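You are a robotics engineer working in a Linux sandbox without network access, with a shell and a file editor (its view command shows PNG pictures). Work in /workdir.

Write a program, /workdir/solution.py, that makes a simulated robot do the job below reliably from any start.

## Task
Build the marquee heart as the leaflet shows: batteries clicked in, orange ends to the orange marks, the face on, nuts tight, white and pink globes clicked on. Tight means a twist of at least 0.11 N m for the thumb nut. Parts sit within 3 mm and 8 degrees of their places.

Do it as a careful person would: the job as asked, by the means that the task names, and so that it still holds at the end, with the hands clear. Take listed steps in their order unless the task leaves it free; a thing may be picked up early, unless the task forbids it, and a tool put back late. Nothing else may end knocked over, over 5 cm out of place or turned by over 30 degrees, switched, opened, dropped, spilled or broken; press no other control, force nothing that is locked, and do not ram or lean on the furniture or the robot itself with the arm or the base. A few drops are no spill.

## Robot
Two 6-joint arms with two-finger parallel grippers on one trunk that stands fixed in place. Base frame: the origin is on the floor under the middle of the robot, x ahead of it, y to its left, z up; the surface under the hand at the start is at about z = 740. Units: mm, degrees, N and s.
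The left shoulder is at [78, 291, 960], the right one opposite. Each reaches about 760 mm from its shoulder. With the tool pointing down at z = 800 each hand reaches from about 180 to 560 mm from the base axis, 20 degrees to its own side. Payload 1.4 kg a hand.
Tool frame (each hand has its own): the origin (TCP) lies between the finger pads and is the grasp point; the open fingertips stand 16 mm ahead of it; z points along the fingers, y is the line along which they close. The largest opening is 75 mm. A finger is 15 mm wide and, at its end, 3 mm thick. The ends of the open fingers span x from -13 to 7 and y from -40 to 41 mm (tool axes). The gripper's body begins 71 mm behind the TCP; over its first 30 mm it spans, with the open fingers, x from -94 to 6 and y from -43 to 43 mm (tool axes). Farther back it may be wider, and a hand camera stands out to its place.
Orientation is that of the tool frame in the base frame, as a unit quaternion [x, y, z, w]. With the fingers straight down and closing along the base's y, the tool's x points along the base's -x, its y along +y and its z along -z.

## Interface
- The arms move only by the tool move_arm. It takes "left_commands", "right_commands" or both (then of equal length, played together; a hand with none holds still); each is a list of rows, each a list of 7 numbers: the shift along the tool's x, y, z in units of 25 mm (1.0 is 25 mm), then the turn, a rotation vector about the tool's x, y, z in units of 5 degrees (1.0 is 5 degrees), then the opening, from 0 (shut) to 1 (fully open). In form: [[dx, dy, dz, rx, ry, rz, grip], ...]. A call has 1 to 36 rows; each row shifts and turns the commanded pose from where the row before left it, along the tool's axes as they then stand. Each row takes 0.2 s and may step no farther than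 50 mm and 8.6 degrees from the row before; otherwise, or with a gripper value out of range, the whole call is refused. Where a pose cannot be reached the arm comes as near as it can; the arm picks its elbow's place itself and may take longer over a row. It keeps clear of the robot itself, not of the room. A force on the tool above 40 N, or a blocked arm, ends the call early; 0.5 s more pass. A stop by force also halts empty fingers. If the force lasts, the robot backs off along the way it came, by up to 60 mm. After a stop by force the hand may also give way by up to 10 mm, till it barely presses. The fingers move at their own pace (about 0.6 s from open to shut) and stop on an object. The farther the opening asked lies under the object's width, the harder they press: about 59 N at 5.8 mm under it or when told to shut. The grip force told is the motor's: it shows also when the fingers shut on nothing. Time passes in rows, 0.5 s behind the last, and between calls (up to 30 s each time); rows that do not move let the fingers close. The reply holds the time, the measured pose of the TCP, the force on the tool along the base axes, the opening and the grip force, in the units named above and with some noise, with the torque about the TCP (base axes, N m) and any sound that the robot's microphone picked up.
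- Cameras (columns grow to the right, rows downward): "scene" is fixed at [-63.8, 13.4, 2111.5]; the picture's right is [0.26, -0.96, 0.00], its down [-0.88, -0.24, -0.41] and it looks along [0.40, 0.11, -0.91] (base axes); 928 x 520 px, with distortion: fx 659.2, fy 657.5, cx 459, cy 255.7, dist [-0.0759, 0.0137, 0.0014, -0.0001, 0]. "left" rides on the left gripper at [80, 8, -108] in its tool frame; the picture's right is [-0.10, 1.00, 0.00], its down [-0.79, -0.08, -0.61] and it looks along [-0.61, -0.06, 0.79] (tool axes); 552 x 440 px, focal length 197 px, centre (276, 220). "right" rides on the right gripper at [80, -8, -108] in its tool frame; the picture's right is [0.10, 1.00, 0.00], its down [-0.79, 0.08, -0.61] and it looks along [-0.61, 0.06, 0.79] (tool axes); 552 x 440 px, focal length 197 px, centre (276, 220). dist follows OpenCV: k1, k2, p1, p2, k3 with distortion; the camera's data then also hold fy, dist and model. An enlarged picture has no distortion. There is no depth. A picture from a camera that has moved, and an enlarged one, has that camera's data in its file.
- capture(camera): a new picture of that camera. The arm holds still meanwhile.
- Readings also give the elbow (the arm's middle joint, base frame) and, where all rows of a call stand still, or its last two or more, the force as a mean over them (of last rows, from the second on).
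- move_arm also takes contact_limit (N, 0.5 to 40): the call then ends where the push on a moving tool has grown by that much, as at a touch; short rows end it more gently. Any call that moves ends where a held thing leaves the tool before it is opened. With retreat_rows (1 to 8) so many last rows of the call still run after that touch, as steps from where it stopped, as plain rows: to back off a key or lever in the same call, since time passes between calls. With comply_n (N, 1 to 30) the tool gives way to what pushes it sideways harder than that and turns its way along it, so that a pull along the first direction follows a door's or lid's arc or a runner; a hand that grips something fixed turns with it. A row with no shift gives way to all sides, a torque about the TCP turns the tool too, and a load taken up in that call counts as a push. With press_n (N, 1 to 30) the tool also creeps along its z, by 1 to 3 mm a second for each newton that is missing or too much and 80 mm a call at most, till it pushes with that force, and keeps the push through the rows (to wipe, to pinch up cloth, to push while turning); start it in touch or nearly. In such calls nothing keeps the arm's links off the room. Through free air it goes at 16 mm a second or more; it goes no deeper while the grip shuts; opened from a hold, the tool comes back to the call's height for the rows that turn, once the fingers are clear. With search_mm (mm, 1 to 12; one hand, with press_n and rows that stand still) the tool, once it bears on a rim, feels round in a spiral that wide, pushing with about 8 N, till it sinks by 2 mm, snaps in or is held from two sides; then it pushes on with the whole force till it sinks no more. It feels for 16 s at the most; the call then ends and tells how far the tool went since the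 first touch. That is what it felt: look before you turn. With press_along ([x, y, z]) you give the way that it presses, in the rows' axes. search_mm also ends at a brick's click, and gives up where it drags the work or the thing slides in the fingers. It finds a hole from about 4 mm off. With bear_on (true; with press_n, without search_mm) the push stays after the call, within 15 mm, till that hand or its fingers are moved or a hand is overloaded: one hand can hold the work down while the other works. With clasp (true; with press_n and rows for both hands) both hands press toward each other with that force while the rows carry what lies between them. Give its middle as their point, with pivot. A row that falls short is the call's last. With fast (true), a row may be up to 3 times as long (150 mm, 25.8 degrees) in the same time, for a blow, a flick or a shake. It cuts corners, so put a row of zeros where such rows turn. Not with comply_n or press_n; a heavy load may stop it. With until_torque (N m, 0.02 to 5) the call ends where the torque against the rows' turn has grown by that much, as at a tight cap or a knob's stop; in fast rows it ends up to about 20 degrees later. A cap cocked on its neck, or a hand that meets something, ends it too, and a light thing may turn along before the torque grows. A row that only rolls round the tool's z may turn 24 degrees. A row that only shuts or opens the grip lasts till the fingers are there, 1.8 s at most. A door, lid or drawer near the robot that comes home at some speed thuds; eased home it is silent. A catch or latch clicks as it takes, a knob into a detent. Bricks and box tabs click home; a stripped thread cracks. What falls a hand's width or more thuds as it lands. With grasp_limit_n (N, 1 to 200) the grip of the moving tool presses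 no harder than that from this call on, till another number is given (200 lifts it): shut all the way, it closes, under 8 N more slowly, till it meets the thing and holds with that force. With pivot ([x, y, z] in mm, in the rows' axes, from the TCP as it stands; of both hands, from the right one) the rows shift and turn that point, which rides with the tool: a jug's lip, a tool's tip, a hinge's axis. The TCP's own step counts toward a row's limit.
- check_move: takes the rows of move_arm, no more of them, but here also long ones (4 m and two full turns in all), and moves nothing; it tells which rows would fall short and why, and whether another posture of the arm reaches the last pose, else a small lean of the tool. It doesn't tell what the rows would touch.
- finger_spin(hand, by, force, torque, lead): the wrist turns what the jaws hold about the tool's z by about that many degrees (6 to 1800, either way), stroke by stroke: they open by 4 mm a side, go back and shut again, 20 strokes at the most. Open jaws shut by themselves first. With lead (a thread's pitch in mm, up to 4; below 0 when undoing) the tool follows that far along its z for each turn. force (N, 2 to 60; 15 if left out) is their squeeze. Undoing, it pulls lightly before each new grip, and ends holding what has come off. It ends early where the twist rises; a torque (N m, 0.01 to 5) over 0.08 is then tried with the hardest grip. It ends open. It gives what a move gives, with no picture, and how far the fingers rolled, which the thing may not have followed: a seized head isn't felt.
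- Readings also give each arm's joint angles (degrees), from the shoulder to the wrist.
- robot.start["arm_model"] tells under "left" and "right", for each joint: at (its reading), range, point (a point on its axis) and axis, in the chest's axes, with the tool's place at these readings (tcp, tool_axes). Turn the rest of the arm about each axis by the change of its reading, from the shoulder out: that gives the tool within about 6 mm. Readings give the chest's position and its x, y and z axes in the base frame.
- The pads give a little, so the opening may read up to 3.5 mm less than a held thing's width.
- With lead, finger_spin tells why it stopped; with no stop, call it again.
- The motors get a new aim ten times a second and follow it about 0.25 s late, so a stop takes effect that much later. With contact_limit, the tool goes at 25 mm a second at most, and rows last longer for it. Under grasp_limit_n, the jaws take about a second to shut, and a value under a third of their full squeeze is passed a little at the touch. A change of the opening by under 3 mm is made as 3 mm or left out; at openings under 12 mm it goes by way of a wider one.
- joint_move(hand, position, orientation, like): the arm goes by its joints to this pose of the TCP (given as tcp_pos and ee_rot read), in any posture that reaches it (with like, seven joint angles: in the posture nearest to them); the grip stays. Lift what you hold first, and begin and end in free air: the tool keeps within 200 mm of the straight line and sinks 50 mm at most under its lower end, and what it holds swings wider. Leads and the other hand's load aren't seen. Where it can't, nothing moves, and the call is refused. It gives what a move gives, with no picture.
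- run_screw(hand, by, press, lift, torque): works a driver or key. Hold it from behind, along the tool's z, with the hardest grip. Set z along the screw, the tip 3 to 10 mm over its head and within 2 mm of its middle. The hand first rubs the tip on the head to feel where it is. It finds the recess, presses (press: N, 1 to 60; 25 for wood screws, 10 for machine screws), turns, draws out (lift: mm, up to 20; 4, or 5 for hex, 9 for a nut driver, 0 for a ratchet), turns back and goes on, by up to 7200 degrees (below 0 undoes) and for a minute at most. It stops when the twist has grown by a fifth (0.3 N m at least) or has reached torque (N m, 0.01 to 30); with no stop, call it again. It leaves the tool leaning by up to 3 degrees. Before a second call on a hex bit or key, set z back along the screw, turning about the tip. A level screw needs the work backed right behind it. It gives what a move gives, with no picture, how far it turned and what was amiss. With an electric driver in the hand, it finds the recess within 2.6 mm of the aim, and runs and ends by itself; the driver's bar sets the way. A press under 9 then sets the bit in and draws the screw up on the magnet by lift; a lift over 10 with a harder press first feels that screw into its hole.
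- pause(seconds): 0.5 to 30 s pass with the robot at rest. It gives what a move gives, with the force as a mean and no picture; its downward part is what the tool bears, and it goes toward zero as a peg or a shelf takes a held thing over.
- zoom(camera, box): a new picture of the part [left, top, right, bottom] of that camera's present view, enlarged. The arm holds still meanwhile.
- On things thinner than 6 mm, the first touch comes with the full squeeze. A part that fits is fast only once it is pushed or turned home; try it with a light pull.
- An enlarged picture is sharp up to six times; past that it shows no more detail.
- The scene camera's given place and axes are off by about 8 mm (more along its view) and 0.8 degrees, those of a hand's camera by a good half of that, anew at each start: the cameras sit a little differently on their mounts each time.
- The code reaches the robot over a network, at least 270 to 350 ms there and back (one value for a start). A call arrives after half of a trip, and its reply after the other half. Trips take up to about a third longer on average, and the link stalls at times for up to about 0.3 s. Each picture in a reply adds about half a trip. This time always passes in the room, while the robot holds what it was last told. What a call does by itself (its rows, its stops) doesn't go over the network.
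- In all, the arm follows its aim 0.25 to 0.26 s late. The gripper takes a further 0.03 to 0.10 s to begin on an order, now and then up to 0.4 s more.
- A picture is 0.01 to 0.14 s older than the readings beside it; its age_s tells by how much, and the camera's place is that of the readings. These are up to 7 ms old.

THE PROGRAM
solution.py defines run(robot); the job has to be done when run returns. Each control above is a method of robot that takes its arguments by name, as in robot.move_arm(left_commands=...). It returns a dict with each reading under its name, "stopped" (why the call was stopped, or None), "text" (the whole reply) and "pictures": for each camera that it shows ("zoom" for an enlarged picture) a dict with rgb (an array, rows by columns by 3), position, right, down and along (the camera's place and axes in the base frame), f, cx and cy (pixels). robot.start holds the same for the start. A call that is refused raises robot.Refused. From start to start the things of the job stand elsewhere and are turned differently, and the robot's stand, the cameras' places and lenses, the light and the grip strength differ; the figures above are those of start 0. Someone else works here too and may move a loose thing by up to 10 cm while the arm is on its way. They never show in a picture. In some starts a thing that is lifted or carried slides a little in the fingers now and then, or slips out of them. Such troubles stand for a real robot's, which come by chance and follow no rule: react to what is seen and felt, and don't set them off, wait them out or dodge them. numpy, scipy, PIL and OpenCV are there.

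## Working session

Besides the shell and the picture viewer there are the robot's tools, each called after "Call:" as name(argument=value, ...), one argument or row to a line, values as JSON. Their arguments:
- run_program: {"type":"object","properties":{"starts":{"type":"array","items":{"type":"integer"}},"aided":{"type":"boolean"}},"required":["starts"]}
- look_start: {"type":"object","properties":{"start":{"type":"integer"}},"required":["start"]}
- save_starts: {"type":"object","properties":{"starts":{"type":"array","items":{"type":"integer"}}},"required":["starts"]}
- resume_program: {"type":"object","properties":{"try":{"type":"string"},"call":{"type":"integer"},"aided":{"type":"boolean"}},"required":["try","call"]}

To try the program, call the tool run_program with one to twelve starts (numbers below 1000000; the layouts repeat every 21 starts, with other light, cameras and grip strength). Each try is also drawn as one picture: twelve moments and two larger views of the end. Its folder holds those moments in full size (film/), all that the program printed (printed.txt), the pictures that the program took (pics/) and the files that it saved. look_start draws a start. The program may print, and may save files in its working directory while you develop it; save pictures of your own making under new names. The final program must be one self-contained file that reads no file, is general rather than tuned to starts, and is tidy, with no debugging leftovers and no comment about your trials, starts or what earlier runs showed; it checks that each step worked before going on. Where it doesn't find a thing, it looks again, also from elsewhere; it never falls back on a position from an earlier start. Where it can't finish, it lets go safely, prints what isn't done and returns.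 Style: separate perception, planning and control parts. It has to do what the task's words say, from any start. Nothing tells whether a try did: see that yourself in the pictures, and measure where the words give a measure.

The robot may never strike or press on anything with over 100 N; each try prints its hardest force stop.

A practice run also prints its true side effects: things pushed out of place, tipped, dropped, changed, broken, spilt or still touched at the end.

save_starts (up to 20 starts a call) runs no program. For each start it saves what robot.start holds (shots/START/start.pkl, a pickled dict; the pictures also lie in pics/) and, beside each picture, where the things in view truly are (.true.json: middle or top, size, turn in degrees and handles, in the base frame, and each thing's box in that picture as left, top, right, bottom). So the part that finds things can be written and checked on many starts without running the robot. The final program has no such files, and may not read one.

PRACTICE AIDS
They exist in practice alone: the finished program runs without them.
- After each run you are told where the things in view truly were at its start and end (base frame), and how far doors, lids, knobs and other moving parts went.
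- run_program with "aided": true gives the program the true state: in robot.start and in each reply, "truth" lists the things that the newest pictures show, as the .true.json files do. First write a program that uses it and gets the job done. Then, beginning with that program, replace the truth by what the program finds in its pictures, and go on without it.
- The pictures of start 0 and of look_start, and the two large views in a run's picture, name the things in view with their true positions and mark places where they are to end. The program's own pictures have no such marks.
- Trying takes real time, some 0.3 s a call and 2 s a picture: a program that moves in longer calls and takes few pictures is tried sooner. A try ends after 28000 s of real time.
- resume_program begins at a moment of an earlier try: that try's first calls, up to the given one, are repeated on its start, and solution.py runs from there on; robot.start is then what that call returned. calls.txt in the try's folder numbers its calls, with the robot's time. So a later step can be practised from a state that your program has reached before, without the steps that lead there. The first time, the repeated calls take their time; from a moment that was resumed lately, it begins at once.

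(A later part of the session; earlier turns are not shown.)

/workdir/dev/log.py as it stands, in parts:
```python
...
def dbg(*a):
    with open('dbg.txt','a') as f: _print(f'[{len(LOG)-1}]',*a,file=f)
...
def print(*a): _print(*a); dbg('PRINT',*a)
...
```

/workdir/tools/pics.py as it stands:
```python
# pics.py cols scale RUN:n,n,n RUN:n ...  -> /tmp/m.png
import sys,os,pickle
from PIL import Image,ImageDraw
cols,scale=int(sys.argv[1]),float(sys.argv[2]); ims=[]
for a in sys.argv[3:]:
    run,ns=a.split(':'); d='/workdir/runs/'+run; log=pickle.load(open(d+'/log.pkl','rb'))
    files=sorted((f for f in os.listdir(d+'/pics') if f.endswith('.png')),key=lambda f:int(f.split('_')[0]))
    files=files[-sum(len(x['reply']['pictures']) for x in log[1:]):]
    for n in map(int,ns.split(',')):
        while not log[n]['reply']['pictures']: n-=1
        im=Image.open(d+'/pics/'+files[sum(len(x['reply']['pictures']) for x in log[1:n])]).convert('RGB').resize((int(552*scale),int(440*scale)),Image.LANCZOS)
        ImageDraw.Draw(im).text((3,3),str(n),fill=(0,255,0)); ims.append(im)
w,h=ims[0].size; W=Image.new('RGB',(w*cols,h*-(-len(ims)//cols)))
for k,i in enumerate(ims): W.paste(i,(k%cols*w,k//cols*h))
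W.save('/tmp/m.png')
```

```bash
cd /workdir && sed -n 792,883p runs/029_start751/dbg.txt | cut -c1-200; python - <<'P'
import pickle,numpy as np
L=pickle.load(open('/workdir/runs/029_start751/log.pkl','rb'))
last={}
for i,e in enumerate(L):
    for t in e['reply'].get('truth') or []:
        if 'pink' in t['name']:
            c=t['centre']
            if c[2]<745: print(i,e['name'],t); break
    if i>1300: break
P
```

```text
[1135] ===== pink globe 5 call 1135 t 2331.3
[1135] plan pink globe R pick [ 484.3 -239.9  771. ] ax [ 0.08  0.07 -0.99] place [518.5  62.2 758.7] ax [ 0.16  0.59 -0.79] rest az 0
[1138] refresh pink globe True [ 477.5 -242.3  760.7] ax [-0.9  -0.43 -0.01] q1.00 1 true [477.0, -246.0, 760.0] tilt 91 yaw 120.0
[1138] plan pink globe R pick [ 476.7 -242.7  769.2] ax [-0.02  0.05 -1.  ] place [ 427.1 -328.5  761.1] ax [ 0.  0. -1.] rest az 0
[1140] refresh pink globe True [ 477.3 -242.1  760.9] ax [-0.9  -0.43  0.  ] q1.00 2 true [477.0, -246.0, 760.0] tilt 91 yaw 120.0
[1142] settle [ 0.64 -0.3  -0.56] [-0.11 -0.07  0.01]
[1143] fingers 0 -> 23.5 23.1
[1145] hold [-5.6 -0.6  8.1] ax [ 0.88 -0.34 -0.32] q1.00 n60 true [480.0, -247.0, 799.0] tilt 71 yaw 59.0
[1147] hold [-5.8 -0.6  8.4] ax [ 0.89 -0.34 -0.32] q1.00 n60 true [427.0, -329.0, 774.0] tilt 71 yaw 98.0
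[1150] fingers 46.0 -> 45.4 0.0
[1152] refresh pink globe True [ 428.7 -328.1  752.7] ax [-0.55 -0.8   0.25] q1.00 1 true [425.0, -330.0, 751.0] tilt 76 yaw 102.0
[1152] plan pink globe R pick [ 426.7 -330.9  760.6] ax [ 0.29  0.41 -0.86] place [491.4   0.2 765.6] ax [ 0.47  0.39 -0.79] rest az 1
[1152] plan pink globe R pick [ 426.7 -330.9  760.6] ax [ 0.29  0.41 -0.86] place [491.4   0.2 765.6] ax [ 0.47  0.39 -0.79] rest az 1
[1154] refresh pink globe True [ 428.2 -327.6  752.6] ax [-0.55 -0.79  0.25] q1.00 2 true [425.0, -330.0, 751.0] tilt 76 yaw 102.0
[1156] settle [-0.61  0.16 -0.75] [-0.    0.01  0.29]
[1157] fingers 0 -> 23.0 20.4
[1159] hold [-0.1 -0.6  8.4] ax [-0.7  -0.01 -0.72] q1.00 n83 true [425.0, -330.0, 791.0] tilt 76 yaw 102.0
[1161] hold [-0.1 -0.7  8.3] ax [-0.69 -0.01 -0.72] q0.96 n84 true [495.0, -5.0, 782.0] tilt 8 yaw -125.0
[1164] fingers 35.0 -> 34.9 0.0
[1166] refresh pink globe True [495.3   6.  760.1] ax [0.   0.01 1.  ] q1.00 1 true [494.0, -1.0, 756.0] tilt 0 yaw -125.0
[1166] plan pink globe L pick [491.8   8.4 767.6] ax [ 0.32 -0.22 -0.92] place [380.4 220.5 797.7] ax [ 0.12 -0.36 -0.92] last
[1167] plan pink globe L pick [491.8   8.4 767.6] ax [ 0.32 -0.22 -0.92] place [380.4 220.5 797.7] ax [ 0.12 -0.36 -0.92] last
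[1169] refresh pink globe False [495.3   6.  760.1] ax [0.   0.01 1.  ] q1.00 1 true [558.0, -56.0, 753.0] tilt 180 yaw -146.0
[1212] SEARCH pink globe (array([495.27,   6.03, 760.13]), 1) [[355.0, -328.0, 751.0]]
[1212] FAILED it isn't where it was < fetch click_in persist do _do2 build run run <module> _run_code
[1212] PRINT pink globe 5: it isn't where it was
[1212] plan pink globe R pick [ 354.6 -327.8  759.6] ax [-0.1   0.01 -0.99] place [ 400.  -324.8  760.5] ax [-0.   -0.26 -0.97] rest az 0
[1214] refresh pink globe True [ 346.  -327.2  753.3] ax [-0.96  0.06  0.27] q1.00 1 true [345.0, -331.0, 752.0] tilt 75 yaw -4.0
[1214] plan pink globe R pick [ 340.2 -326.8  759.6] ax [ 0.59 -0.04 -0.8 ] place [496.6   0.7 767.3] ax [-0.09  0.49 -0.87] rest az 1
[1216] refresh pink globe True [ 346.4 -327.2  754. ] ax [-0.96  0.06  0.26] q1.00 2 true [345.0, -331.0, 752.0] tilt 75 yaw -4.0
[1219] settle [0.53 0.1  0.36] [ 0.   -0.2   0.05]
[1220] fingers 0 -> 23.5 21.3
[1222] hold [-3.  -0.5 11.1] ax [ 0.61 -0.   -0.79] q1.00 n55 true [346.0, -332.0, 792.0] tilt 75 yaw -2.0
[1224] hold [-2.9 -0.5 10.9] ax [ 0.61 -0.   -0.79] q1.00 n56 true [495.0, -5.0, 780.0] tilt 9 yaw -80.0
[1227] fingers 35.0 -> 35.5 0.0
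[1229] refresh pink globe True [497.4   2.4 759.1] ax [-0.  0.  1.] q1.00 1 true [496.0, -3.0, 756.0] tilt 0 yaw -80.0
[1229] plan pink globe L pick [493.9   4.7 766.6] ax [ 0.32 -0.21 -0.92] place [380.4 220.5 797.7] ax [ 0.12 -0.36 -0.92] last
[1230] plan pink globe L pick [493.9   4.7 766.6] ax [ 0.32 -0.21 -0.92] place [380.4 220.5 797.7] ax [ 0.12 -0.36 -0.92] last
[1232] refresh pink globe True [497.5   2.1 759.8] ax [-0.01  0.01  1.  ] q1.00 2 true [496.0, -3.0, 756.0] tilt 0 yaw -80.0
[1235] settle [-0.11 -0.89  0.28] [-0.28 -0.04 -0.36]
[1236] fingers 0 -> 22.8 22.1
[1238] hold [-1.4  0.7  8.7] ax [-0.38 -0.01 -0.92] q1.00 n75 true [494.0, -2.0, 792.0] tilt 1 yaw -80.0
[1240] hold [-1.2  0.9  8.2] ax [-0.38  0.01 -0.92] q1.00 n76 true [382.0, 214.0, 809.0] tilt 1 yaw -117.0
[1241] measure heart [-0.22  0.09 -0.02 -0.05 -0.25 -0.01] q0.70 n418
[1242] offset [-1.8  0.8 11.9]
[1243] offset [-0.  -0.  12.2]
[1244] offset [ 0.8 -1.3  0.3]
[1245] push [ 0.  0. -3.  0.  0.  0.] off [ 0.7 -1.2 -0.3] F [ 2.6 -1.4  4.1] M [0.01 0.01 0.01] w 22.8
[1245] offset [ 0.7 -1.2  0. ]
[1246] SOUND snap
[1246] push [  0   0 -10   0   0   0] off [-0.3 -0.9 -1.2] F [ 0.4 -0.2  8.6] M [0.02 0.03 0.  ] w 22.8
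[1247] push [0 0 0 0 0 0] off [ 0.4 -1.6 -0.7] F [ 1.  -0.1 -2.7] M [-0.05  0.12 -0.01] w 22.8
[1248] fingers 32.16 -> 32.8 0.2
[1250] measure heart [-0.2  -0.22 -0.31 -0.03 -0.28 -0.02] q0.74 n556
[1251] inspect [ 0.2  0.  -0.3  0.  -0.6 -0.3] true [382.0, 212.0, 786.0] tilt 0 yaw -117.0
[1251] ===== pink globe 6 call 1251 t 2549.1
[1288] SEARCH pink globe () []
[1288] FAILED there is none to be found < choose fetch click_in persist do _do2 build run run <module>
[1288] PRINT pink globe 6: there is none to be found
[1326] SEARCH pink globe () [[629.0, 202.0, 756.0]]
[1326] plan pink globe L pick [621.1 198.4 761.1] ax [ 0.48  0.59 -0.65] place [403.7 330.9 760.8] ax [-0.29  0.12 -0.95] rest az 0
[1329] refresh pink globe False [628.7 201.6 756.5] ax [ 0.55 -0.6  -0.57] q0.76 0 true [639.0, 179.0, 730.0] tilt 180 yaw -146.0
[1372] SEARCH pink globe (array([628.7 , 201.56, 756.49]), 1) []
[1372] FAILED it isn't where it was < fetch click_in persist do _do2 build run run <module> _run_code
[1372] PRINT pink globe 6: it isn't where it was
[1410] SEARCH pink globe () [[629.0, 165.0, 754.0]]
[1410] plan pink globe L pick [624.6 165.  761.5] ax [ 0.59 -0.   -0.81] place [396.8 325.3 760. ] ax [ 0.45  0.38 -0.81] rest az -1
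[1413] refresh pink globe False [628.8 165.  754. ] ax [ 0.74 -0.   -0.68] q0.54 0 true [618.0, 132.0, 730.0] tilt 180 yaw -146.0
[1456] SEARCH pink globe (array([628.82, 164.96, 754.  ]), 1) [[591.0, 110.0, 757.0]]
[1456] FAILED it isn't where it was < fetch click_in persist do _do2 build run run <module> _run_code
[1456] PRINT pink globe 6: it isn't where it was
[1456] plan pink globe L pick [589.8 116.4 762.4] ax [ 0.11 -0.71 -0.69] place [398.2 329.1 760.9] ax [ 0.11 -0.07 -0.99] rest az 0
[1459] refresh pink globe False [590.8 109.7 757.2] ax [ 0.41  0.74 -0.53] q0.50 0 true [593.0, 96.0, 729.0] tilt 180 yaw -146.0
[1502] SEARCH pink globe (array([590.82, 109.68, 757.2 ]), 2) []
[1502] FAILED it isn't where it was < fetch click_in persist do _do2 build run run <module> _run_code
[1502] PRINT pink globe 6: it isn't where it was
[1540] SEARCH pink globe () []
[1540] FAILED there is none to be found < choose fetch click_in persist do _do2 build run run <module>
[1540] PRINT pink globe 6: there is none to be found
[1578] SEARCH pink globe () []
[1578] FAILED there is none to be found < choose fetch click_in persist do _do2 build run run <module>
[1578] PRINT pink globe 6: there is none to be found
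[1616] SEARCH pink globe () [[554.0, 44.0, 754.0]]
[1616] plan pink globe L pick [552.   48.6 760.7] ax [ 0.21 -0.43 -0.88] place [398.8 331.2 767.3] ax [ 0.17 -0.47 -0.87] rest az 1
[1619] refresh pink globe False [554.2  44.1 753.7] ax [-0.41  0.82  0.4 ] q0.61 0 true [546.0, -2.0, 729.0] tilt 180 yaw -146.0
[1662] SEARCH pink globe (array([554.17,  44.15, 753.67]), 1) []
[1662] FAILED it isn't where it was < fetch click_in persist do _do2 build run run <module> _run_code
[1662] PRINT pink globe 6: it isn't where it was
[1700] SEARCH pink globe () []
[1700] FAILED there is none to be found < choose fetch click_in persist do _do2 build run run <module>
[1700] PRINT pink globe 6: there is none to be found
[1700] FAILED pink globe 6 didn't work in 8 attempts < persist do _do2 build run run <module> _run_code _run_module_as_main
1170 move_arm {'name': 'pink globe', 'centre': [560.0, -56.0, 729.0], 'size': [24.0, 24.0, 32.0], 'yaw': -146.0, 'tilt': 180, 'foot_top_z': [713.0, 745.0]}
1171 zoom {'name': 'pink globe', 'centre': [560.0, -56.0, 730.0], 'size': [24.0, 24.0, 32.0], 'yaw': -146.0, 'tilt': 180, 'foot_top_z': [714.0, 746.0]}
1172 move_arm {'name': 'pink globe', 'centre': [560.0, -57.0, 730.0], 'size': [24.0, 24.0, 32.0], 'yaw': -146.0, 'tilt': 180, 'foot_top_z': [714.0, 746.0]}
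1173 zoom {'name': 'pink globe', 'centre': [560.0, -57.0, 730.0], 'size': [24.0, 24.0, 32.0], 'yaw': -146.0, 'tilt': 180, 'foot_top_z': [714.0, 746.0]}
1174 move_arm {'name': 'pink globe', 'centre': [561.0, -57.0, 730.0], 'size': [24.0, 24.0, 32.0], 'yaw': -146.0, 'tilt': 180, 'foot_top_z': [714.0, 746.0]}
1175 zoom {'name': 'pink globe', 'centre': [561.0, -57.0, 729.0], 'size': [24.0, 24.0, 32.0], 'yaw': -146.0, 'tilt': 180, 'foot_top_z': [713.0, 745.0]}
1176 move_arm {'name': 'pink globe', 'centre': [563.0, -57.0, 729.0], 'size': [24.0, 24.0, 32.0], 'yaw': -146.0, 'tilt': 180, 'foot_top_z': [713.0, 745.0]}
1177 zoom {'name': 'pink globe', 'centre': [563.0, -57.0, 730.0], 'size': [24.0, 24.0, 32.0], 'yaw': -146.0, 'tilt': 180, 'foot_top_z': [714.0, 746.0]}
1178 capture {'name': 'pink globe', 'centre': [563.0, -57.0, 730.0], 'size': [24.0, 24.0, 32.0], 'yaw': -146.0, 'tilt': 180, 'foot_top_z': [714.0, 746.0]}
1179 move_arm {'name': 'pink globe', 'centre': [563.0, -58.0, 730.0], 'size': [24.0, 24.0, 32.0], 'yaw': -146.0, 'tilt': 180, 'foot_top_z': [714.0, 746.0]}
1180 zoom {'name': 'pink globe', 'centre': [563.0, -58.0, 730.0], 'size': [24.0, 24.0, 32.0], 'yaw': -146.0, 'tilt': 180, 'foot_top_z': [714.0, 746.0]}
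1181 capture {'name': 'pink globe', 'centre': [563.0, -58.0, 730.0], 'size': [24.0, 24.0, 32.0], 'yaw': -146.0, 'tilt': 180, 'foot_top_z': [714.0, 746.0]}
1182 move_arm {'name': 'pink globe', 'centre': [564.0, -58.0, 730.0], 'size': [24.0, 24.0, 32.0], 'yaw': -146.0, 'tilt': 180, 'foot_top_z': [714.0, 746.0]}
1183 zoom {'name': 'pink globe', 'centre': [564.0, -58.0, 730.0], 'size': [24.0, 24.0, 32.0], 'yaw': -146.0, 'tilt': 180, 'foot_top_z': [714.0, 746.0]}
1184 capture {'name': 'pink globe', 'centre': [564.0, -58.0, 730.0], 'size': [24.0, 24.0, 32.0], 'yaw': -146.0, 'tilt': 180, 'foot_top_z': [714.0, 746.0]}
1185 move_arm {'name': 'pink globe', 'centre': [564.0, -59.0, 730.0], 'size': [24.0, 24.0, 32.0], 'yaw': -146.0, 'tilt': 180, 'foot_top_z': [714.0, 746.0]}
1186 zoom {'name': 'pink globe', 'centre': [564.0, -59.0, 730.0], 'size': [24.0, 24.0, 32.0], 'yaw': -146.0, 'tilt': 180, 'foot_top_z': [714.0, 746.0]}
1187 capture {'name': 'pink globe', 'centre': [564.0, -59.0, 729.0], 'size': [24.0, 24.0, 32.0], 'yaw': -146.0, 'tilt': 180, 'foot_top_z': [713.0, 745.0]}
1188 move_arm {'name': 'pink globe', 'centre': [564.0, -60.0, 730.0], 'size': [24.0, 24.0, 32.0], 'yaw': -146.0, 'tilt': 180, 'foot_top_z': [714.0, 746.0]}
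1189 zoom {'name': 'pink globe', 'centre': [565.0, -60.0, 730.0], 'size': [24.0, 24.0, 32.0], 'yaw': -146.0, 'tilt': 180, 'foot_top_z': [714.0, 746.0]}
1190 capture {'name': 'pink globe', 'centre': [565.0, -60.0, 729.0], 'size': [24.0, 24.0, 32.0], 'yaw': -146.0, 'tilt': 180, 'foot_top_z': [713.0, 745.0]}
1191 move_arm {'name': 'pink globe', 'centre': [565.0, -60.0, 730.0], 'size': [24.0, 24.0, 32.0], 'yaw': -146.0, 'tilt': 180, 'foot_top_z': [714.0, 746.0]}
1192 zoom {'name': 'pink globe', 'centre': [565.0, -60.0, 730.0], 'size': [24.0, 24.0, 32.0], 'yaw': -146.0, 'tilt': 180, 'foot_top_z': [714.0, 746.0]}
1193 capture {'name': 'pink globe', 'centre': [565.0, -61.0, 730.0], 'size': [24.0, 24.0, 32.0], 'yaw': -146.0, 'tilt': 180, 'foot_top_z': [714.0, 746.0]}
1194 move_arm {'name': 'pink globe', 'centre': [565.0, -61.0, 730.0], 'size': [24.0, 24.0, 32.0], 'yaw': -146.0, 'tilt': 180, 'foot_top_z': [714.0, 746.0]}
1195 move_arm {'name': 'pink globe', 'centre': [566.0, -62.0, 729.0], 'size': [24.0, 24.0, 32.0], 'yaw': -146.0, 'tilt': 180, 'foot_top_z': [713.0, 745.0]}
1196 zoom {'name': 'pink globe', 'centre': [566.0, -62.0, 730.0], 'size': [24.0, 24.0, 32.0], 'yaw': -146.0, 'tilt': 180, 'foot_top_z': [714.0, 746.0]}
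1197 capture {'name': 'pink globe', 'centre': [566.0, -62.0, 730.0], 'size': [24.0, 24.0, 32.0], 'yaw': -146.0, 'tilt': 180, 'foot_top_z': [714.0, 746.0]}
1198 move_arm {'name': 'pink globe', 'centre': [566.0, -63.0, 730.0], 'size': [24.0, 24.0, 32.0], 'yaw': -146.0, 'tilt': 180, 'foot_top_z': [714.0, 746.0]}
1199 zoom {'name': 'pink globe', 'centre': [566.0, -63.0, 729.0], 'size': [24.0, 24.0, 32.0], 'yaw': -146.0, 'tilt': 180, 'foot_top_z': [713.0, 745.0]}
1200 capture {'name': 'pink globe', 'centre': [566.0, -63.0, 730.0], 'size': [24.0, 24.0, 32.0], 'yaw': -146.0, 'tilt': 180, 'foot_top_z': [714.0, 746.0]}
1201 move_arm {'name': 'pink globe', 'centre': [566.0, -64.0, 729.0], 'size': [24.0, 24.0, 32.0], 'yaw': -146.0, 'tilt': 180, 'foot_top_z': [713.0, 745.0]}
1202 zoom {'name': 'pink globe', 'centre': [567.0, -63.0, 729.0], 'size': [24.0, 24.0, 32.0], 'yaw': -146.0, 'tilt': 180, 'foot_top_z': [713.0, 745.0]}
1203 capture {'name': 'pink globe', 'centre': [567.0, -64.0, 729.0], 'size': [24.0, 24.0, 32.0], 'yaw': -146.0, 'tilt': 180, 'foot_top_z': [713.0, 745.0]}
1204 move_arm {'name': 'pink globe', 'centre': [567.0, -64.0, 729.0], 'size': [24.0, 24.0, 32.0], 'yaw': -146.0, 'tilt': 180, 'foot_top_z': [713.0, 745.0]}
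1205 zoom {'name': 'pink globe', 'centre': [567.0, -64.0, 730.0], 'size': [24.0, 24.0, 32.0], 'yaw': -146.0, 'tilt': 180, 'foot_top_z': [714.0, 746.0]}
1206 capture {'name': 'pink globe', 'centre': [567.0, -64.0, 730.0], 'size': [24.0, 24.0, 32.0], 'yaw': -146.0, 'tilt': 180, 'foot_top_z': [714.0, 746.0]}
1207 move_arm {'name': 'pink globe', 'centre': [567.0, -65.0, 730.0], 'size': [24.0, 24.0, 32.0], 'yaw': -146.0, 'tilt': 180, 'foot_top_z': [714.0, 746.0]}
1208 zoom {'name': 'pink globe', 'centre': [567.0, -65.0, 729.0], 'size': [24.0, 24.0, 32.0], 'yaw': -146.0, 'tilt': 180, 'foot_top_z': [713.0, 745.0]}
1209 capture {'name': 'pink globe', 'centre': [567.0, -65.0, 730.0], 'size': [24.0, 24.0, 32.0], 'yaw': -146.0, 'tilt': 180, 'foot_top_z': [714.0, 746.0]}
1210 move_arm {'name': 'pink globe', 'centre': [568.0, -66.0, 730.0], 'size': [24.0, 24.0, 32.0], 'yaw': -146.0, 'tilt': 180, 'foot_top_z': [714.0, 746.0]}
1211 zoom {'name': 'pink globe', 'centre': [568.0, -66.0, 730.0], 'size': [24.0, 24.0, 32.0], 'yaw': -146.0, 'tilt': 180, 'foot_top_z': [714.0, 746.0]}
1212 capture {'name': 'pink globe', 'centre': [568.0, -66.0, 729.0], 'size': [24.0, 24.0, 32.0], 'yaw': -146.0, 'tilt': 180, 'foot_top_z': [713.0, 745.0]}
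1213 move_arm {'name': 'pink globe', 'centre': [569.0, -67.0, 730.0], 'size': [24.0, 24.0, 32.0], 'yaw': -146.0, 'tilt': 180, 'foot_top_z': [714.0, 746.0]}
1214 zoom {'name': 'pink globe', 'centre': [569.0, -67.0, 729.0], 'size': [24.0, 24.0, 32.0], 'yaw': -146.0, 'tilt': 180, 'foot_top_z': [713.0, 745.0]}
1215 move_arm {'name': 'pink globe', 'centre': [569.0, -68.0, 729.0], 'size': [24.0, 24.0, 32.0], 'yaw': -146.0, 'tilt': 180, 'foot_top_z': [713.0, 745.0]}
1216 zoom {'name': 'pink globe', 'centre': [569.0, -68.0, 730.0], 'size': [24.0, 24.0, 32.0], 'yaw': -146.0, 'tilt': 180, 'foot_top_z': [714.0, 746.0]}
1217 move_arm {'name': 'pink globe', 'centre': [569.0, -68.0, 730.0], 'size': [24.0, 24.0, 32.0], 'yaw': -146.0, 'tilt': 180, 'foot_top_z': [714.0, 746.0]}
1218 move_arm {'name': 'pink globe', 'centre': [569.0, -69.0, 730.0], 'size': [24.0, 24.0, 32.0], 'yaw': -146.0, 'tilt': 180, 'foot_top_z': [714.0, 746.0]}
1219 move_arm {'name': 'pink globe', 'centre': [570.0, -69.0, 730.0], 'size': [24.0, 24.0, 32.0], 'yaw': -146.0, 'tilt': 180, 'foot_top_z': [714.0, 746.0]}
1220 move_arm {'name': 'pink globe', 'centre': [571.0, -67.0, 729.0], 'size': [24.0, 24.0, 32.0], 'yaw': -146.0, 'tilt': 180, 'foot_top_z': [713.0, 745.0]}
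1221 move_arm {'name': 'pink globe', 'centre': [572.0, -61.0, 730.0], 'size': [24.0, 24.0, 32.0], 'yaw': -146.0, 'tilt': 180, 'foot_top_z': [714.0, 746.0]}
1222 zoom {'name': 'pink globe', 'centre': [572.0, -60.0, 730.0], 'size': [24.0, 24.0, 32.0], 'yaw': -146.0, 'tilt': 180, 'foot_top_z': [714.0, 746.0]}
1223 move_arm {'name': 'pink globe', 'centre': [576.0, -43.0, 729.0], 'size': [24.0, 24.0, 32.0], 'yaw': -146.0, 'tilt': 180, 'foot_top_z': [713.0, 745.0]}
1224 zoom {'name': 'pink globe', 'centre': [577.0, -42.0, 730.0], 'size': [24.0, 24.0, 32.0], 'yaw': -146.0, 'tilt': 180, 'foot_top_z': [714.0, 746.0]}
1225 move_arm {'name': 'pink globe', 'centre': [579.0, -35.0, 729.0], 'size': [24.0, 24.0, 32.0], 'yaw': -146.0, 'tilt': 180, 'foot_top_z': [713.0, 745.0]}
1226 move_arm {'name': 'pink globe', 'centre': [580.0, -29.0, 730.0], 'size': [24.0, 24.0, 32.0], 'yaw': -146.0, 'tilt': 180, 'foot_top_z': [714.0, 746.0]}
1227 move_arm {'name': 'pink globe', 'centre': [581.0, -25.0, 730.0], 'size': [24.0, 24.0, 32.0], 'yaw': -146.0, 'tilt': 180, 'foot_top_z': [714.0, 746.0]}
1228 move_arm {'name': 'pink globe', 'centre': [583.0, -18.0, 730.0], 'size': [24.0, 24.0, 32.0], 'yaw': -146.0, 'tilt': 180, 'foot_top_z': [714.0, 746.0]}
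1229 zoom {'name': 'pink globe', 'centre': [583.0, -18.0, 730.0], 'size': [24.0, 24.0, 32.0], 'yaw': -146.0, 'tilt': 180, 'foot_top_z': [714.0, 746.0]}
1230 move_arm {'name': 'pink globe', 'centre': [587.0, -2.0, 730.0], 'size': [24.0, 24.0, 32.0], 'yaw': -146.0, 'tilt': 180, 'foot_top_z': [714.0, 746.0]}
1231 move_arm {'name': 'pink globe', 'centre': [590.0, 12.0, 730.0], 'size': [24.0, 24.0, 32.0], 'yaw': -146.0, 'tilt': 180, 'foot_top_z': [714.0, 746.0]}
1232 zoom {'name': 'pink globe', 'centre': [590.0, 13.0, 730.0], 'size': [24.0, 24.0, 32.0], 'yaw': -146.0, 'tilt': 180, 'foot_top_z': [714.0, 746.0]}
1233 move_arm {'name': 'pink globe', 'centre': [592.0, 19.0, 730.0], 'size': [24.0, 24.0, 32.0], 'yaw': -146.0, 'tilt': 180, 'foot_top_z': [714.0, 746.0]}
1234 move_arm {'name': 'pink globe', 'centre': [593.0, 25.0, 730.0], 'size': [24.0, 24.0, 32.0], 'yaw': -146.0, 'tilt': 180, 'foot_top_z': [714.0, 746.0]}
1235 move_arm {'name': 'pink globe', 'centre': [594.0, 28.0, 729.0], 'size': [24.0, 24.0, 32.0], 'yaw': -146.0, 'tilt': 180, 'foot_top_z': [713.0, 745.0]}
1236 move_arm {'name': 'pink globe', 'centre': [596.0, 34.0, 729.0], 'size': [24.0, 24.0, 32.0], 'yaw': -146.0, 'tilt': 180, 'foot_top_z': [713.0, 745.0]}
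1237 move_arm {'name': 'pink globe', 'centre': [597.0, 41.0, 730.0], 'size': [24.0, 24.0, 32.0], 'yaw': -146.0, 'tilt': 180, 'foot_top_z': [714.0, 746.0]}
1238 zoom {'name': 'pink globe', 'centre': [597.0, 42.0, 730.0], 'size': [24.0, 24.0, 32.0], 'yaw': -146.0, 'tilt': 180, 'foot_top_z': [714.0, 746.0]}
1239 move_arm {'name': 'pink globe', 'centre': [600.0, 55.0, 729.0], 'size': [24.0, 24.0, 32.0], 'yaw': -146.0, 'tilt': 180, 'foot_top_z': [713.0, 745.0]}
1240 zoom {'name': 'pink globe', 'centre': [601.0, 56.0, 730.0], 'size': [24.0, 24.0, 32.0], 'yaw': -146.0, 'tilt': 180, 'foot_top_z': [714.0, 746.0]}
1241 zoom {'name': 'pink globe', 'centre': [601.0, 57.0, 730.0], 'size': [24.0, 24.0, 32.0], 'yaw': -146.0, 'tilt': 180, 'foot_top_z': [714.0, 746.0]}
1242 move_arm {'name': 'pink globe', 'centre': [603.0, 64.0, 730.0], 'size': [24.0, 24.0, 32.0], 'yaw': -145.0, 'tilt': 180, 'foot_top_z': [714.0, 746.0]}
1243 move_arm {'name': 'pink globe', 'centre': [604.0, 71.0, 730.0], 'size': [24.0, 24.0, 32.0], 'yaw': -145.0, 'tilt': 180, 'foot_top_z': [714.0, 745.0]}
1244 move_arm {'name': 'pink globe', 'centre': [606.0, 79.0, 729.0], 'size': [24.0, 24.0, 32.0], 'yaw': -145.0, 'tilt': 180, 'foot_top_z': [713.0, 745.0]}
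1245 move_arm {'name': 'pink globe', 'centre': [607.0, 83.0, 729.0], 'size': [24.0, 24.0, 32.0], 'yaw': -145.0, 'tilt': 180, 'foot_top_z': [713.0, 745.0]}
1246 move_arm {'name': 'pink globe', 'centre': [609.0, 88.0, 729.0], 'size': [24.0, 24.0, 32.0], 'yaw': -145.0, 'tilt': 180, 'foot_top_z': [713.0, 745.0]}
1247 move_arm {'name': 'pink globe', 'centre': [610.0, 93.0, 730.0], 'size': [24.0, 24.0, 32.0], 'yaw': -145.0, 'tilt': 180, 'foot_top_z': [714.0, 746.0]}
1248 move_arm {'name': 'pink globe', 'centre': [611.0, 97.0, 729.0], 'size': [24.0, 24.0, 32.0], 'yaw': -145.0, 'tilt': 180, 'foot_top_z': [713.0, 745.0]}
1249 move_arm {'name': 'pink globe', 'centre': [613.0, 104.0, 729.0], 'size': [24.0, 24.0, 32.0], 'yaw': -145.0, 'tilt': 180, 'foot_top_z': [713.0, 745.0]}
1250 zoom {'name': 'pink globe', 'centre': [613.0, 105.0, 730.0], 'size': [24.0, 24.0, 32.0], 'yaw': -145.0, 'tilt': 180, 'foot_top_z': [714.0, 746.0]}
1251 zoom {'name': 'pink globe', 'centre': [613.0, 107.0, 730.0], 'size': [24.0, 24.0, 32.0], 'yaw': -145.0, 'tilt': 180, 'foot_top_z': [714.0, 746.0]}
1252 move_arm {'name': 'pink globe', 'centre': [616.0, 119.0, 730.0], 'size': [24.0, 24.0, 32.0], 'yaw': -145.0, 'tilt': 180, 'foot_top_z': [714.0, 746.0]}
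1253 zoom {'name': 'pink globe', 'centre': [617.0, 120.0, 730.0], 'size': [24.0, 24.0, 32.0], 'yaw': -145.0, 'tilt': 180, 'foot_top_z': [714.0, 746.0]}
1254 capture {'name': 'pink globe', 'centre': [617.0, 122.0, 730.0], 'size': [24.0, 24.0, 32.0], 'yaw': -145.0, 'tilt': 180, 'foot_top_z': [714.0, 746.0]}
1255 move_arm {'name': 'pink globe', 'centre': [619.0, 129.0, 730.0], 'size': [24.0, 24.0, 32.0], 'yaw': -145.0, 'tilt': 180, 'foot_top_z': [714.0, 746.0]}
1256 zoom {'name': 'pink globe', 'centre': [619.0, 130.0, 729.0], 'size': [24.0, 24.0, 32.0], 'yaw': -145.0, 'tilt': 180, 'foot_top_z': [713.0, 745.0]}
1257 capture {'name': 'pink globe', 'centre': [619.0, 131.0, 729.0], 'size': [24.0, 24.0, 32.0], 'yaw': -145.0, 'tilt': 180, 'foot_top_z': [713.0, 745.0]}
1258 move_arm {'name': 'pink globe', 'centre': [621.0, 139.0, 729.0], 'size': [24.0, 24.0, 32.0], 'yaw': -145.0, 'tilt': 180, 'foot_top_z': [713.0, 745.0]}
1259 zoom {'name': 'pink globe', 'centre': [621.0, 140.0, 730.0], 'size': [24.0, 24.0, 32.0], 'yaw': -145.0, 'tilt': 180, 'foot_top_z': [714.0, 746.0]}
1260 capture {'name': 'pink globe', 'centre': [622.0, 142.0, 729.0], 'size': [24.0, 24.0, 32.0], 'yaw': -145.0, 'tilt': 180, 'foot_top_z': [713.0, 745.0]}
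1261 move_arm {'name': 'pink globe', 'centre': [624.0, 151.0, 729.0], 'size': [24.0, 24.0, 32.0], 'yaw': -145.0, 'tilt': 180, 'foot_top_z': [713.0, 745.0]}
1262 zoom {'name': 'pink globe', 'centre': [624.0, 152.0, 730.0], 'size': [24.0, 24.0, 32.0], 'yaw': -145.0, 'tilt': 180, 'foot_top_z': [714.0, 746.0]}
1263 capture {'name': 'pink globe', 'centre': [625.0, 153.0, 730.0], 'size': [24.0, 24.0, 32.0], 'yaw': -145.0, 'tilt': 180, 'foot_top_z': [714.0, 745.0]}
1264 move_arm {'name': 'pink globe', 'centre': [627.0, 161.0, 729.0], 'size': [24.0, 24.0, 32.0], 'yaw': -145.0, 'tilt': 180, 'foot_top_z': [713.0, 745.0]}
1265 zoom {'name': 'pink globe', 'centre': [627.0, 162.0, 730.0], 'size': [24.0, 24.0, 32.0], 'yaw': -145.0, 'tilt': 180, 'foot_top_z': [714.0, 746.0]}
1266 capture {'name': 'pink globe', 'centre': [627.0, 164.0, 730.0], 'size': [24.0, 24.0, 32.0], 'yaw': -145.0, 'tilt': 180, 'foot_top_z': [714.0, 746.0]}
1267 move_arm {'name': 'pink globe', 'centre': [629.0, 171.0, 730.0], 'size': [24.0, 24.0, 32.0], 'yaw': -145.0, 'tilt': 180, 'foot_top_z': [714.0, 746.0]}
1268 zoom {'name': 'pink globe', 'centre': [629.0, 172.0, 730.0], 'size': [24.0, 24.0, 32.0], 'yaw': -145.0, 'tilt': 180, 'foot_top_z': [714.0, 745.0]}
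1269 capture {'name': 'pink globe', 'centre': [630.0, 173.0, 729.0], 'size': [24.0, 24.0, 32.0], 'yaw': -145.0, 'tilt': 180, 'foot_top_z': [713.0, 745.0]}
1270 move_arm {'name': 'pink globe', 'centre': [632.0, 182.0, 730.0], 'size': [24.0, 24.0, 32.0], 'yaw': -145.0, 'tilt': 180, 'foot_top_z': [714.0, 746.0]}
1271 move_arm {'name': 'pink globe', 'centre': [634.0, 193.0, 729.0], 'size': [24.0, 24.0, 32.0], 'yaw': -145.0, 'tilt': 180, 'foot_top_z': [713.0, 745.0]}
1272 zoom {'name': 'pink globe', 'centre': [634.0, 194.0, 730.0], 'size': [24.0, 24.0, 32.0], 'yaw': -145.0, 'tilt': 180, 'foot_top_z': [714.0, 746.0]}
1273 capture {'name': 'pink globe', 'centre': [635.0, 195.0, 730.0], 'size': [24.0, 24.0, 32.0], 'yaw': -145.0, 'tilt': 180, 'foot_top_z': [714.0, 745.0]}
1274 move_arm {'name': 'pink globe', 'centre': [636.0, 198.0, 730.0], 'size': [24.0, 24.0, 32.0], 'yaw': -145.0, 'tilt': 180, 'foot_top_z': [714.0, 746.0]}
1275 zoom {'name': 'pink globe', 'centre': [636.0, 198.0, 730.0], 'size': [24.0, 24.0, 32.0], 'yaw': -145.0, 'tilt': 180, 'foot_top_z': [714.0, 746.0]}
1276 capture {'name': 'pink globe', 'centre': [636.0, 198.0, 730.0], 'size': [24.0, 24.0, 32.0], 'yaw': -145.0, 'tilt': 180, 'foot_top_z': [714.0, 746.0]}
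1277 move_arm {'name': 'pink globe', 'centre': [636.0, 197.0, 730.0], 'size': [24.0, 24.0, 32.0], 'yaw': -145.0, 'tilt': 180, 'foot_top_z': [714.0, 746.0]}
1278 zoom {'name': 'pink globe', 'centre': [636.0, 197.0, 730.0], 'size': [24.0, 24.0, 32.0], 'yaw': -145.0, 'tilt': 180, 'foot_top_z': [714.0, 746.0]}
1279 capture {'name': 'pink globe', 'centre': [636.0, 197.0, 730.0], 'size': [24.0, 24.0, 32.0], 'yaw': -145.0, 'tilt': 180, 'foot_top_z': [714.0, 746.0]}
1280 move_arm {'name': 'pink globe', 'centre': [636.0, 196.0, 729.0], 'size': [24.0, 24.0, 32.0], 'yaw': -145.0, 'tilt': 180, 'foot_top_z': [713.0, 745.0]}
1281 zoom {'name': 'pink globe', 'centre': [636.0, 196.0, 730.0], 'size': [24.0, 24.0, 32.0], 'yaw': -145.0, 'tilt': 180, 'foot_top_z': [714.0, 746.0]}
1282 capture {'name': 'pink globe', 'centre': [636.0, 196.0, 730.0], 'size': [24.0, 24.0, 32.0], 'yaw': -145.0, 'tilt': 180, 'foot_top_z': [714.0, 746.0]}
1283 move_arm {'name': 'pink globe', 'centre': [636.0, 195.0, 730.0], 'size': [24.0, 24.0, 32.0], 'yaw': -145.0, 'tilt': 180, 'foot_top_z': [714.0, 746.0]}
1284 zoom {'name': 'pink globe', 'centre': [636.0, 195.0, 730.0], 'size': [24.0, 24.0, 32.0], 'yaw': -145.0, 'tilt': 180, 'foot_top_z': [714.0, 746.0]}
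1285 capture {'name': 'pink globe', 'centre': [636.0, 195.0, 730.0], 'size': [24.0, 24.0, 32.0], 'yaw': -145.0, 'tilt': 180, 'foot_top_z': [714.0, 746.0]}
1286 move_arm {'name': 'pink globe', 'centre': [636.0, 195.0, 730.0], 'size': [24.0, 24.0, 32.0], 'yaw': -145.0, 'tilt': 180, 'foot_top_z': [714.0, 746.0]}
1287 zoom {'name': 'pink globe', 'centre': [636.0, 194.0, 730.0], 'size': [24.0, 24.0, 32.0], 'yaw': -145.0, 'tilt': 180, 'foot_top_z': [714.0, 746.0]}
1288 capture {'name': 'pink globe', 'centre': [636.0, 194.0, 729.0], 'size': [24.0, 24.0, 32.0], 'yaw': -145.0, 'tilt': 180, 'foot_top_z': [713.0, 745.0]}
1289 move_arm {'name': 'pink globe', 'centre': [637.0, 194.0, 729.0], 'size': [24.0, 24.0, 32.0], 'yaw': -145.0, 'tilt': 180, 'foot_top_z': [713.0, 745.0]}
1290 move_arm {'name': 'pink globe', 'centre': [637.0, 193.0, 730.0], 'size': [24.0, 24.0, 32.0], 'yaw': -145.0, 'tilt': 180, 'foot_top_z': [714.0, 746.0]}
1291 zoom {'name': 'pink globe', 'centre': [637.0, 193.0, 730.0], 'size': [24.0, 24.0, 32.0], 'yaw': -145.0, 'tilt': 180, 'foot_top_z': [714.0, 746.0]}
1292 capture {'name': 'pink globe', 'centre': [637.0, 193.0, 729.0], 'size': [24.0, 24.0, 32.0], 'yaw': -145.0, 'tilt': 180, 'foot_top_z': [713.0, 745.0]}
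1293 move_arm {'name': 'pink globe', 'centre': [637.0, 192.0, 729.0], 'size': [24.0, 24.0, 32.0], 'yaw': -145.0, 'tilt': 180, 'foot_top_z': [713.0, 745.0]}
1294 zoom {'name': 'pink globe', 'centre': [637.0, 192.0, 730.0], 'size': [24.0, 24.0, 32.0], 'yaw': -145.0, 'tilt': 180, 'foot_top_z': [714.0, 746.0]}
1295 capture {'name': 'pink globe', 'centre': [637.0, 192.0, 730.0], 'size': [24.0, 24.0, 32.0], 'yaw': -145.0, 'tilt': 180, 'foot_top_z': [714.0, 746.0]}
1296 move_arm {'name': 'pink globe', 'centre': [637.0, 191.0, 730.0], 'size': [24.0, 24.0, 32.0], 'yaw': -145.0, 'tilt': 180, 'foot_top_z': [714.0, 746.0]}
1297 zoom {'name': 'pink globe', 'centre': [637.0, 191.0, 730.0], 'size': [24.0, 24.0, 32.0], 'yaw': -145.0, 'tilt': 180, 'foot_top_z': [714.0, 746.0]}
1298 capture {'name': 'pink globe', 'centre': [637.0, 191.0, 730.0], 'size': [24.0, 24.0, 32.0], 'yaw': -145.0, 'tilt': 180, 'foot_top_z': [714.0, 746.0]}
1299 move_arm {'name': 'pink globe', 'centre': [637.0, 190.0, 730.0], 'size': [24.0, 24.0, 32.0], 'yaw': -145.0, 'tilt': 180, 'foot_top_z': [714.0, 746.0]}
1300 zoom {'name': 'pink globe', 'centre': [637.0, 190.0, 730.0], 'size': [24.0, 24.0, 32.0], 'yaw': -145.0, 'tilt': 180, 'foot_top_z': [714.0, 746.0]}
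1301 capture {'name': 'pink globe', 'centre': [637.0, 190.0, 730.0], 'size': [24.0, 24.0, 32.0], 'yaw': -145.0, 'tilt': 180, 'foot_top_z': [714.0, 746.0]}
```

```bash
cd /workdir && python - <<'P'
import pickle,numpy as np
L=pickle.load(open('/workdir/runs/029_start751/log.pkl','rb'))
for i in range(1162,1172):
    e=L[i]; r=e['reply']
    T=[(t['centre'],t['tilt'],t['yaw']) for t in r.get('truth') or [] if 'pink' in t['name'] and t['centre'][0]>470]
    print(i,e['name'],[k for k in e['args']][:1],r.get('time'),r.get('left_tcp_pos'),r.get('right_tcp_pos'),r.get('left_ft_force'),r.get('heard'),T)
P
python tools/pics.py 3 0.8 029_start751:1166,1169,1171,1173,1175,1329
```

```text
1162 move_arm ['right_commands'] 2395.4 [231.6, 380.3, 1019.9] [485.7, 7.7, 781.8] [1.8, -0.4, -0.8] None [([492.0, -4.0, 760.0], 2, -125.0)]
1163 move_arm ['right_commands'] 2397.2 [231.6, 380.3, 1019.9] [486.6, 10.5, 778.0] [0.9, 0.4, 0.6] None [([493.0, -1.0, 756.0], 1, -125.0)]
1164 move_arm ['right_commands'] 2398.7 [231.6, 380.3, 1019.9] [487.2, 11.0, 777.3] [0.8, -0.5, 0.1] None [([494.0, -1.0, 756.0], 0, -125.0)]
1165 move_arm ['right_commands'] 2401.0 [231.6, 380.3, 1019.9] [486.6, 9.2, 821.3] [1.1, -0.2, 1.3] None [([494.0, -1.0, 756.0], 0, -125.0)]
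1166 zoom ['camera'] None None None None None [([494.0, -1.0, 756.0], 0, -125.0)]
1167 move_arm ['right_commands'] 2406.5 [231.5, 380.3, 1019.9] [250.5, -400.4, 1020.1] [0.1, 0.0, 0.1] None [([494.0, -1.0, 756.0], 0, -125.0)]
1168 move_arm ['left_commands'] 2411.4 [495.2, 9.7, 807.1] [250.4, -400.4, 1019.9] [-3.8, 2.7, -0.4] None [([558.0, -56.0, 754.0], 178, -146.0)]
1169 zoom ['camera'] None None None None None [([558.0, -56.0, 753.0], 180, -146.0)]
1170 move_arm ['left_commands'] 2416.6 [464.3, -16.8, 881.7] [250.3, -400.4, 1019.6] [3.3, -2.9, 0.3] None [([560.0, -56.0, 729.0], 180, -146.0)]
1171 zoom ['camera'] None None None None None [([560.0, -56.0, 730.0], 180, -146.0)]
```

View /tmp/m.png

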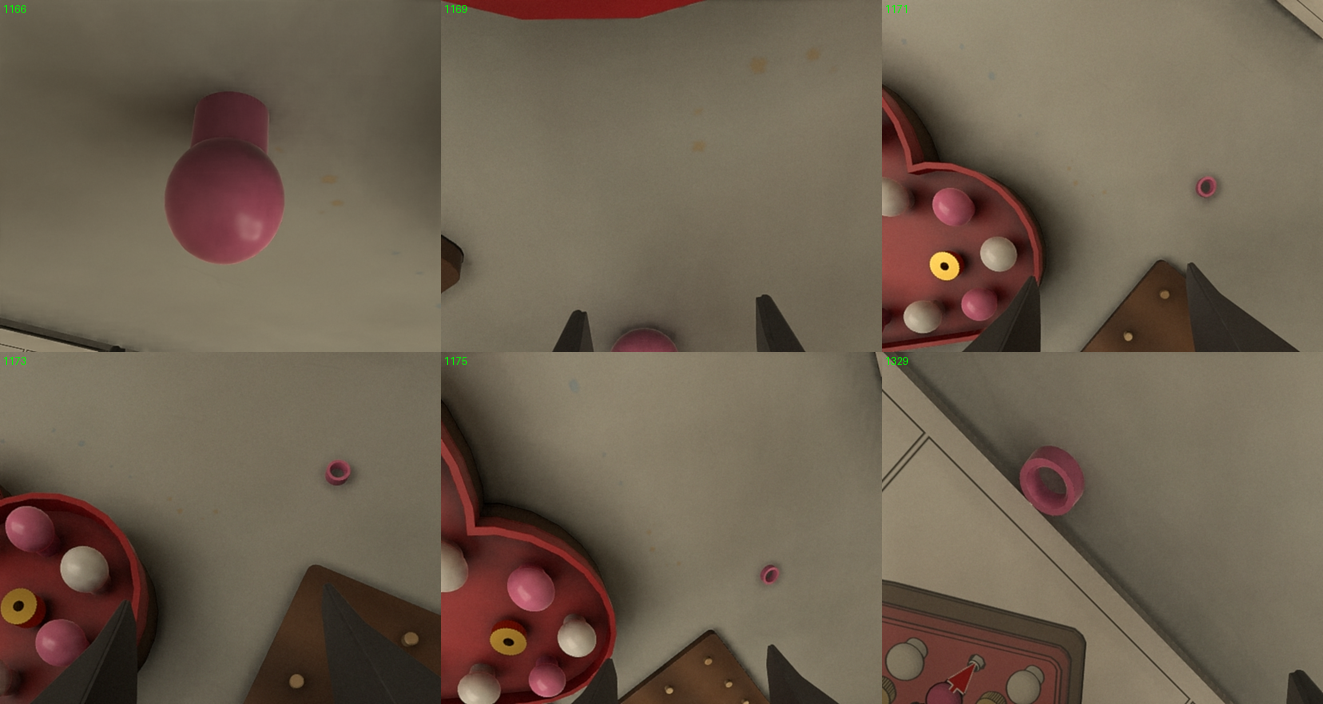

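```bash
cd /workdir && cat > tools/moved.py <<'P'
import glob,re,sys,numpy as np
num=lambda s:np.array(re.findall(r'-?\d+\.?\d*',s),float)
for d in sorted(sum((glob.glob(f'/workdir/runs/{b}_*') for b in sys.argv[1:]),[])):
    out=[]
    for l in open(d+'/dbg.txt'):
        if 'refresh' in l and 'False' in l and 'true' in l:
            a=num(l.split('False')[1]); t=num(l.split('true')[1])
            dist=np.hypot(*(a[:2]-t[:2]))
            if 22<dist<115: out.append(f"{l.split()[0]}{l.split()[2][0]} az{a[5]:.1f} d{dist:.0f} z{t[2]:.0f} tilt{t[3]:.0f}")
    if out: print(d[-12:],' | '.join(out[:4]))
P
python tools/moved.py 020 021 023 024 025 027 029
```

```text
020_start105 [196]n az1.0 d29 z755 tilt0
020_start112 [796]w az0.1 d33 z759 tilt78
020_start113 [913]w az1.0 d95 z751 tilt73
020_start117 [1373]p az0.0 d43 z752 tilt91 | [1375]p az0.0 d43 z752 tilt91
021_start211 [772]w az-0.0 d33 z752 tilt91 | [774]w az-0.0 d33 z752 tilt91
021_start223 [965]p az0.1 d58 z759 tilt73
021_start227 [864]w az1.0 d29 z764 tilt0 | [1108]w az1.0 d41 z755 tilt158 | [1110]w az1.0 d41 z755 tilt158 | [1244]p az0.0 d37 z760 tilt75
023_start322 [866]w az1.0 d97 z752 tilt75 | [967]p az-0.0 d30 z752 tilt91 | [969]p az-0.0 d30 z752 tilt91
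023_start333 [1306]w az-0.8 d74 z786 tilt0 | [2197]w az0.3 d44 z786 tilt0 | [2541]w az-0.6 d75 z786 tilt0 | [3192]w az0.6 d67 z786 tilt0
024_start425 [1962]p az0.0 d36 z752 tilt91 | [1964]p az0.0 d36 z752 tilt91
024_start429 [1328]p az-0.0 d25 z762 tilt121 | [1330]p az-0.0 d25 z762 tilt121
024_start432 [705]w az0.0 d37 z752 tilt91 | [707]w az0.0 d37 z752 tilt91 | [1302]p az1.0 d58 z759 tilt73
024_start434 [1762]p az-0.1 d83 z752 tilt91
024_start438 [622]w az-0.0 d75 z752 tilt91
025_start527 [174]n az1.0 d24 z780 tilt90 | [553]n az1.0 d73 z777 tilt0
025_start529 [701]w az-0.5 d72 z751 tilt73
025_start532 [773]w az0.0 d38 z752 tilt91 | [775]w az0.0 d38 z752 tilt91 | [885]w az0.0 d42 z752 tilt91 | [887]w az0.0 d42 z752 tilt91
025_start544 [1068]p az-0.0 d36 z752 tilt91 | [1070]p az-0.0 d36 z752 tilt91
027_start630 [1036]p az0.2 d30 z759 tilt76 | [1292]p az0.0 d82 z759 tilt76
027_start633 [666]w az-0.8 d81 z757 tilt86
027_start642 [973]p az-0.0 d71 z751 tilt73
027_start644 [689]w az0.0 d34 z752 tilt91 | [691]w az0.0 d34 z752 tilt91
029_start737 [815]w az1.0 d49 z751 tilt73
029_start742 [999]w az1.0 d90 z763 tilt158
029_start746 [918]w az0.0 d38 z752 tilt91 | [921]w az0.0 d38 z752 tilt91
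029_start751 [1169]p az1.0 d88 z753 tilt180 | [1329]p az-0.6 d25 z730 tilt180 | [1413]p az-0.7 d35 z730 tilt180 | [1619]p az0.4 d47 z729 tilt180
029_start759 [900]w az1.0 d83 z763 tilt158
```

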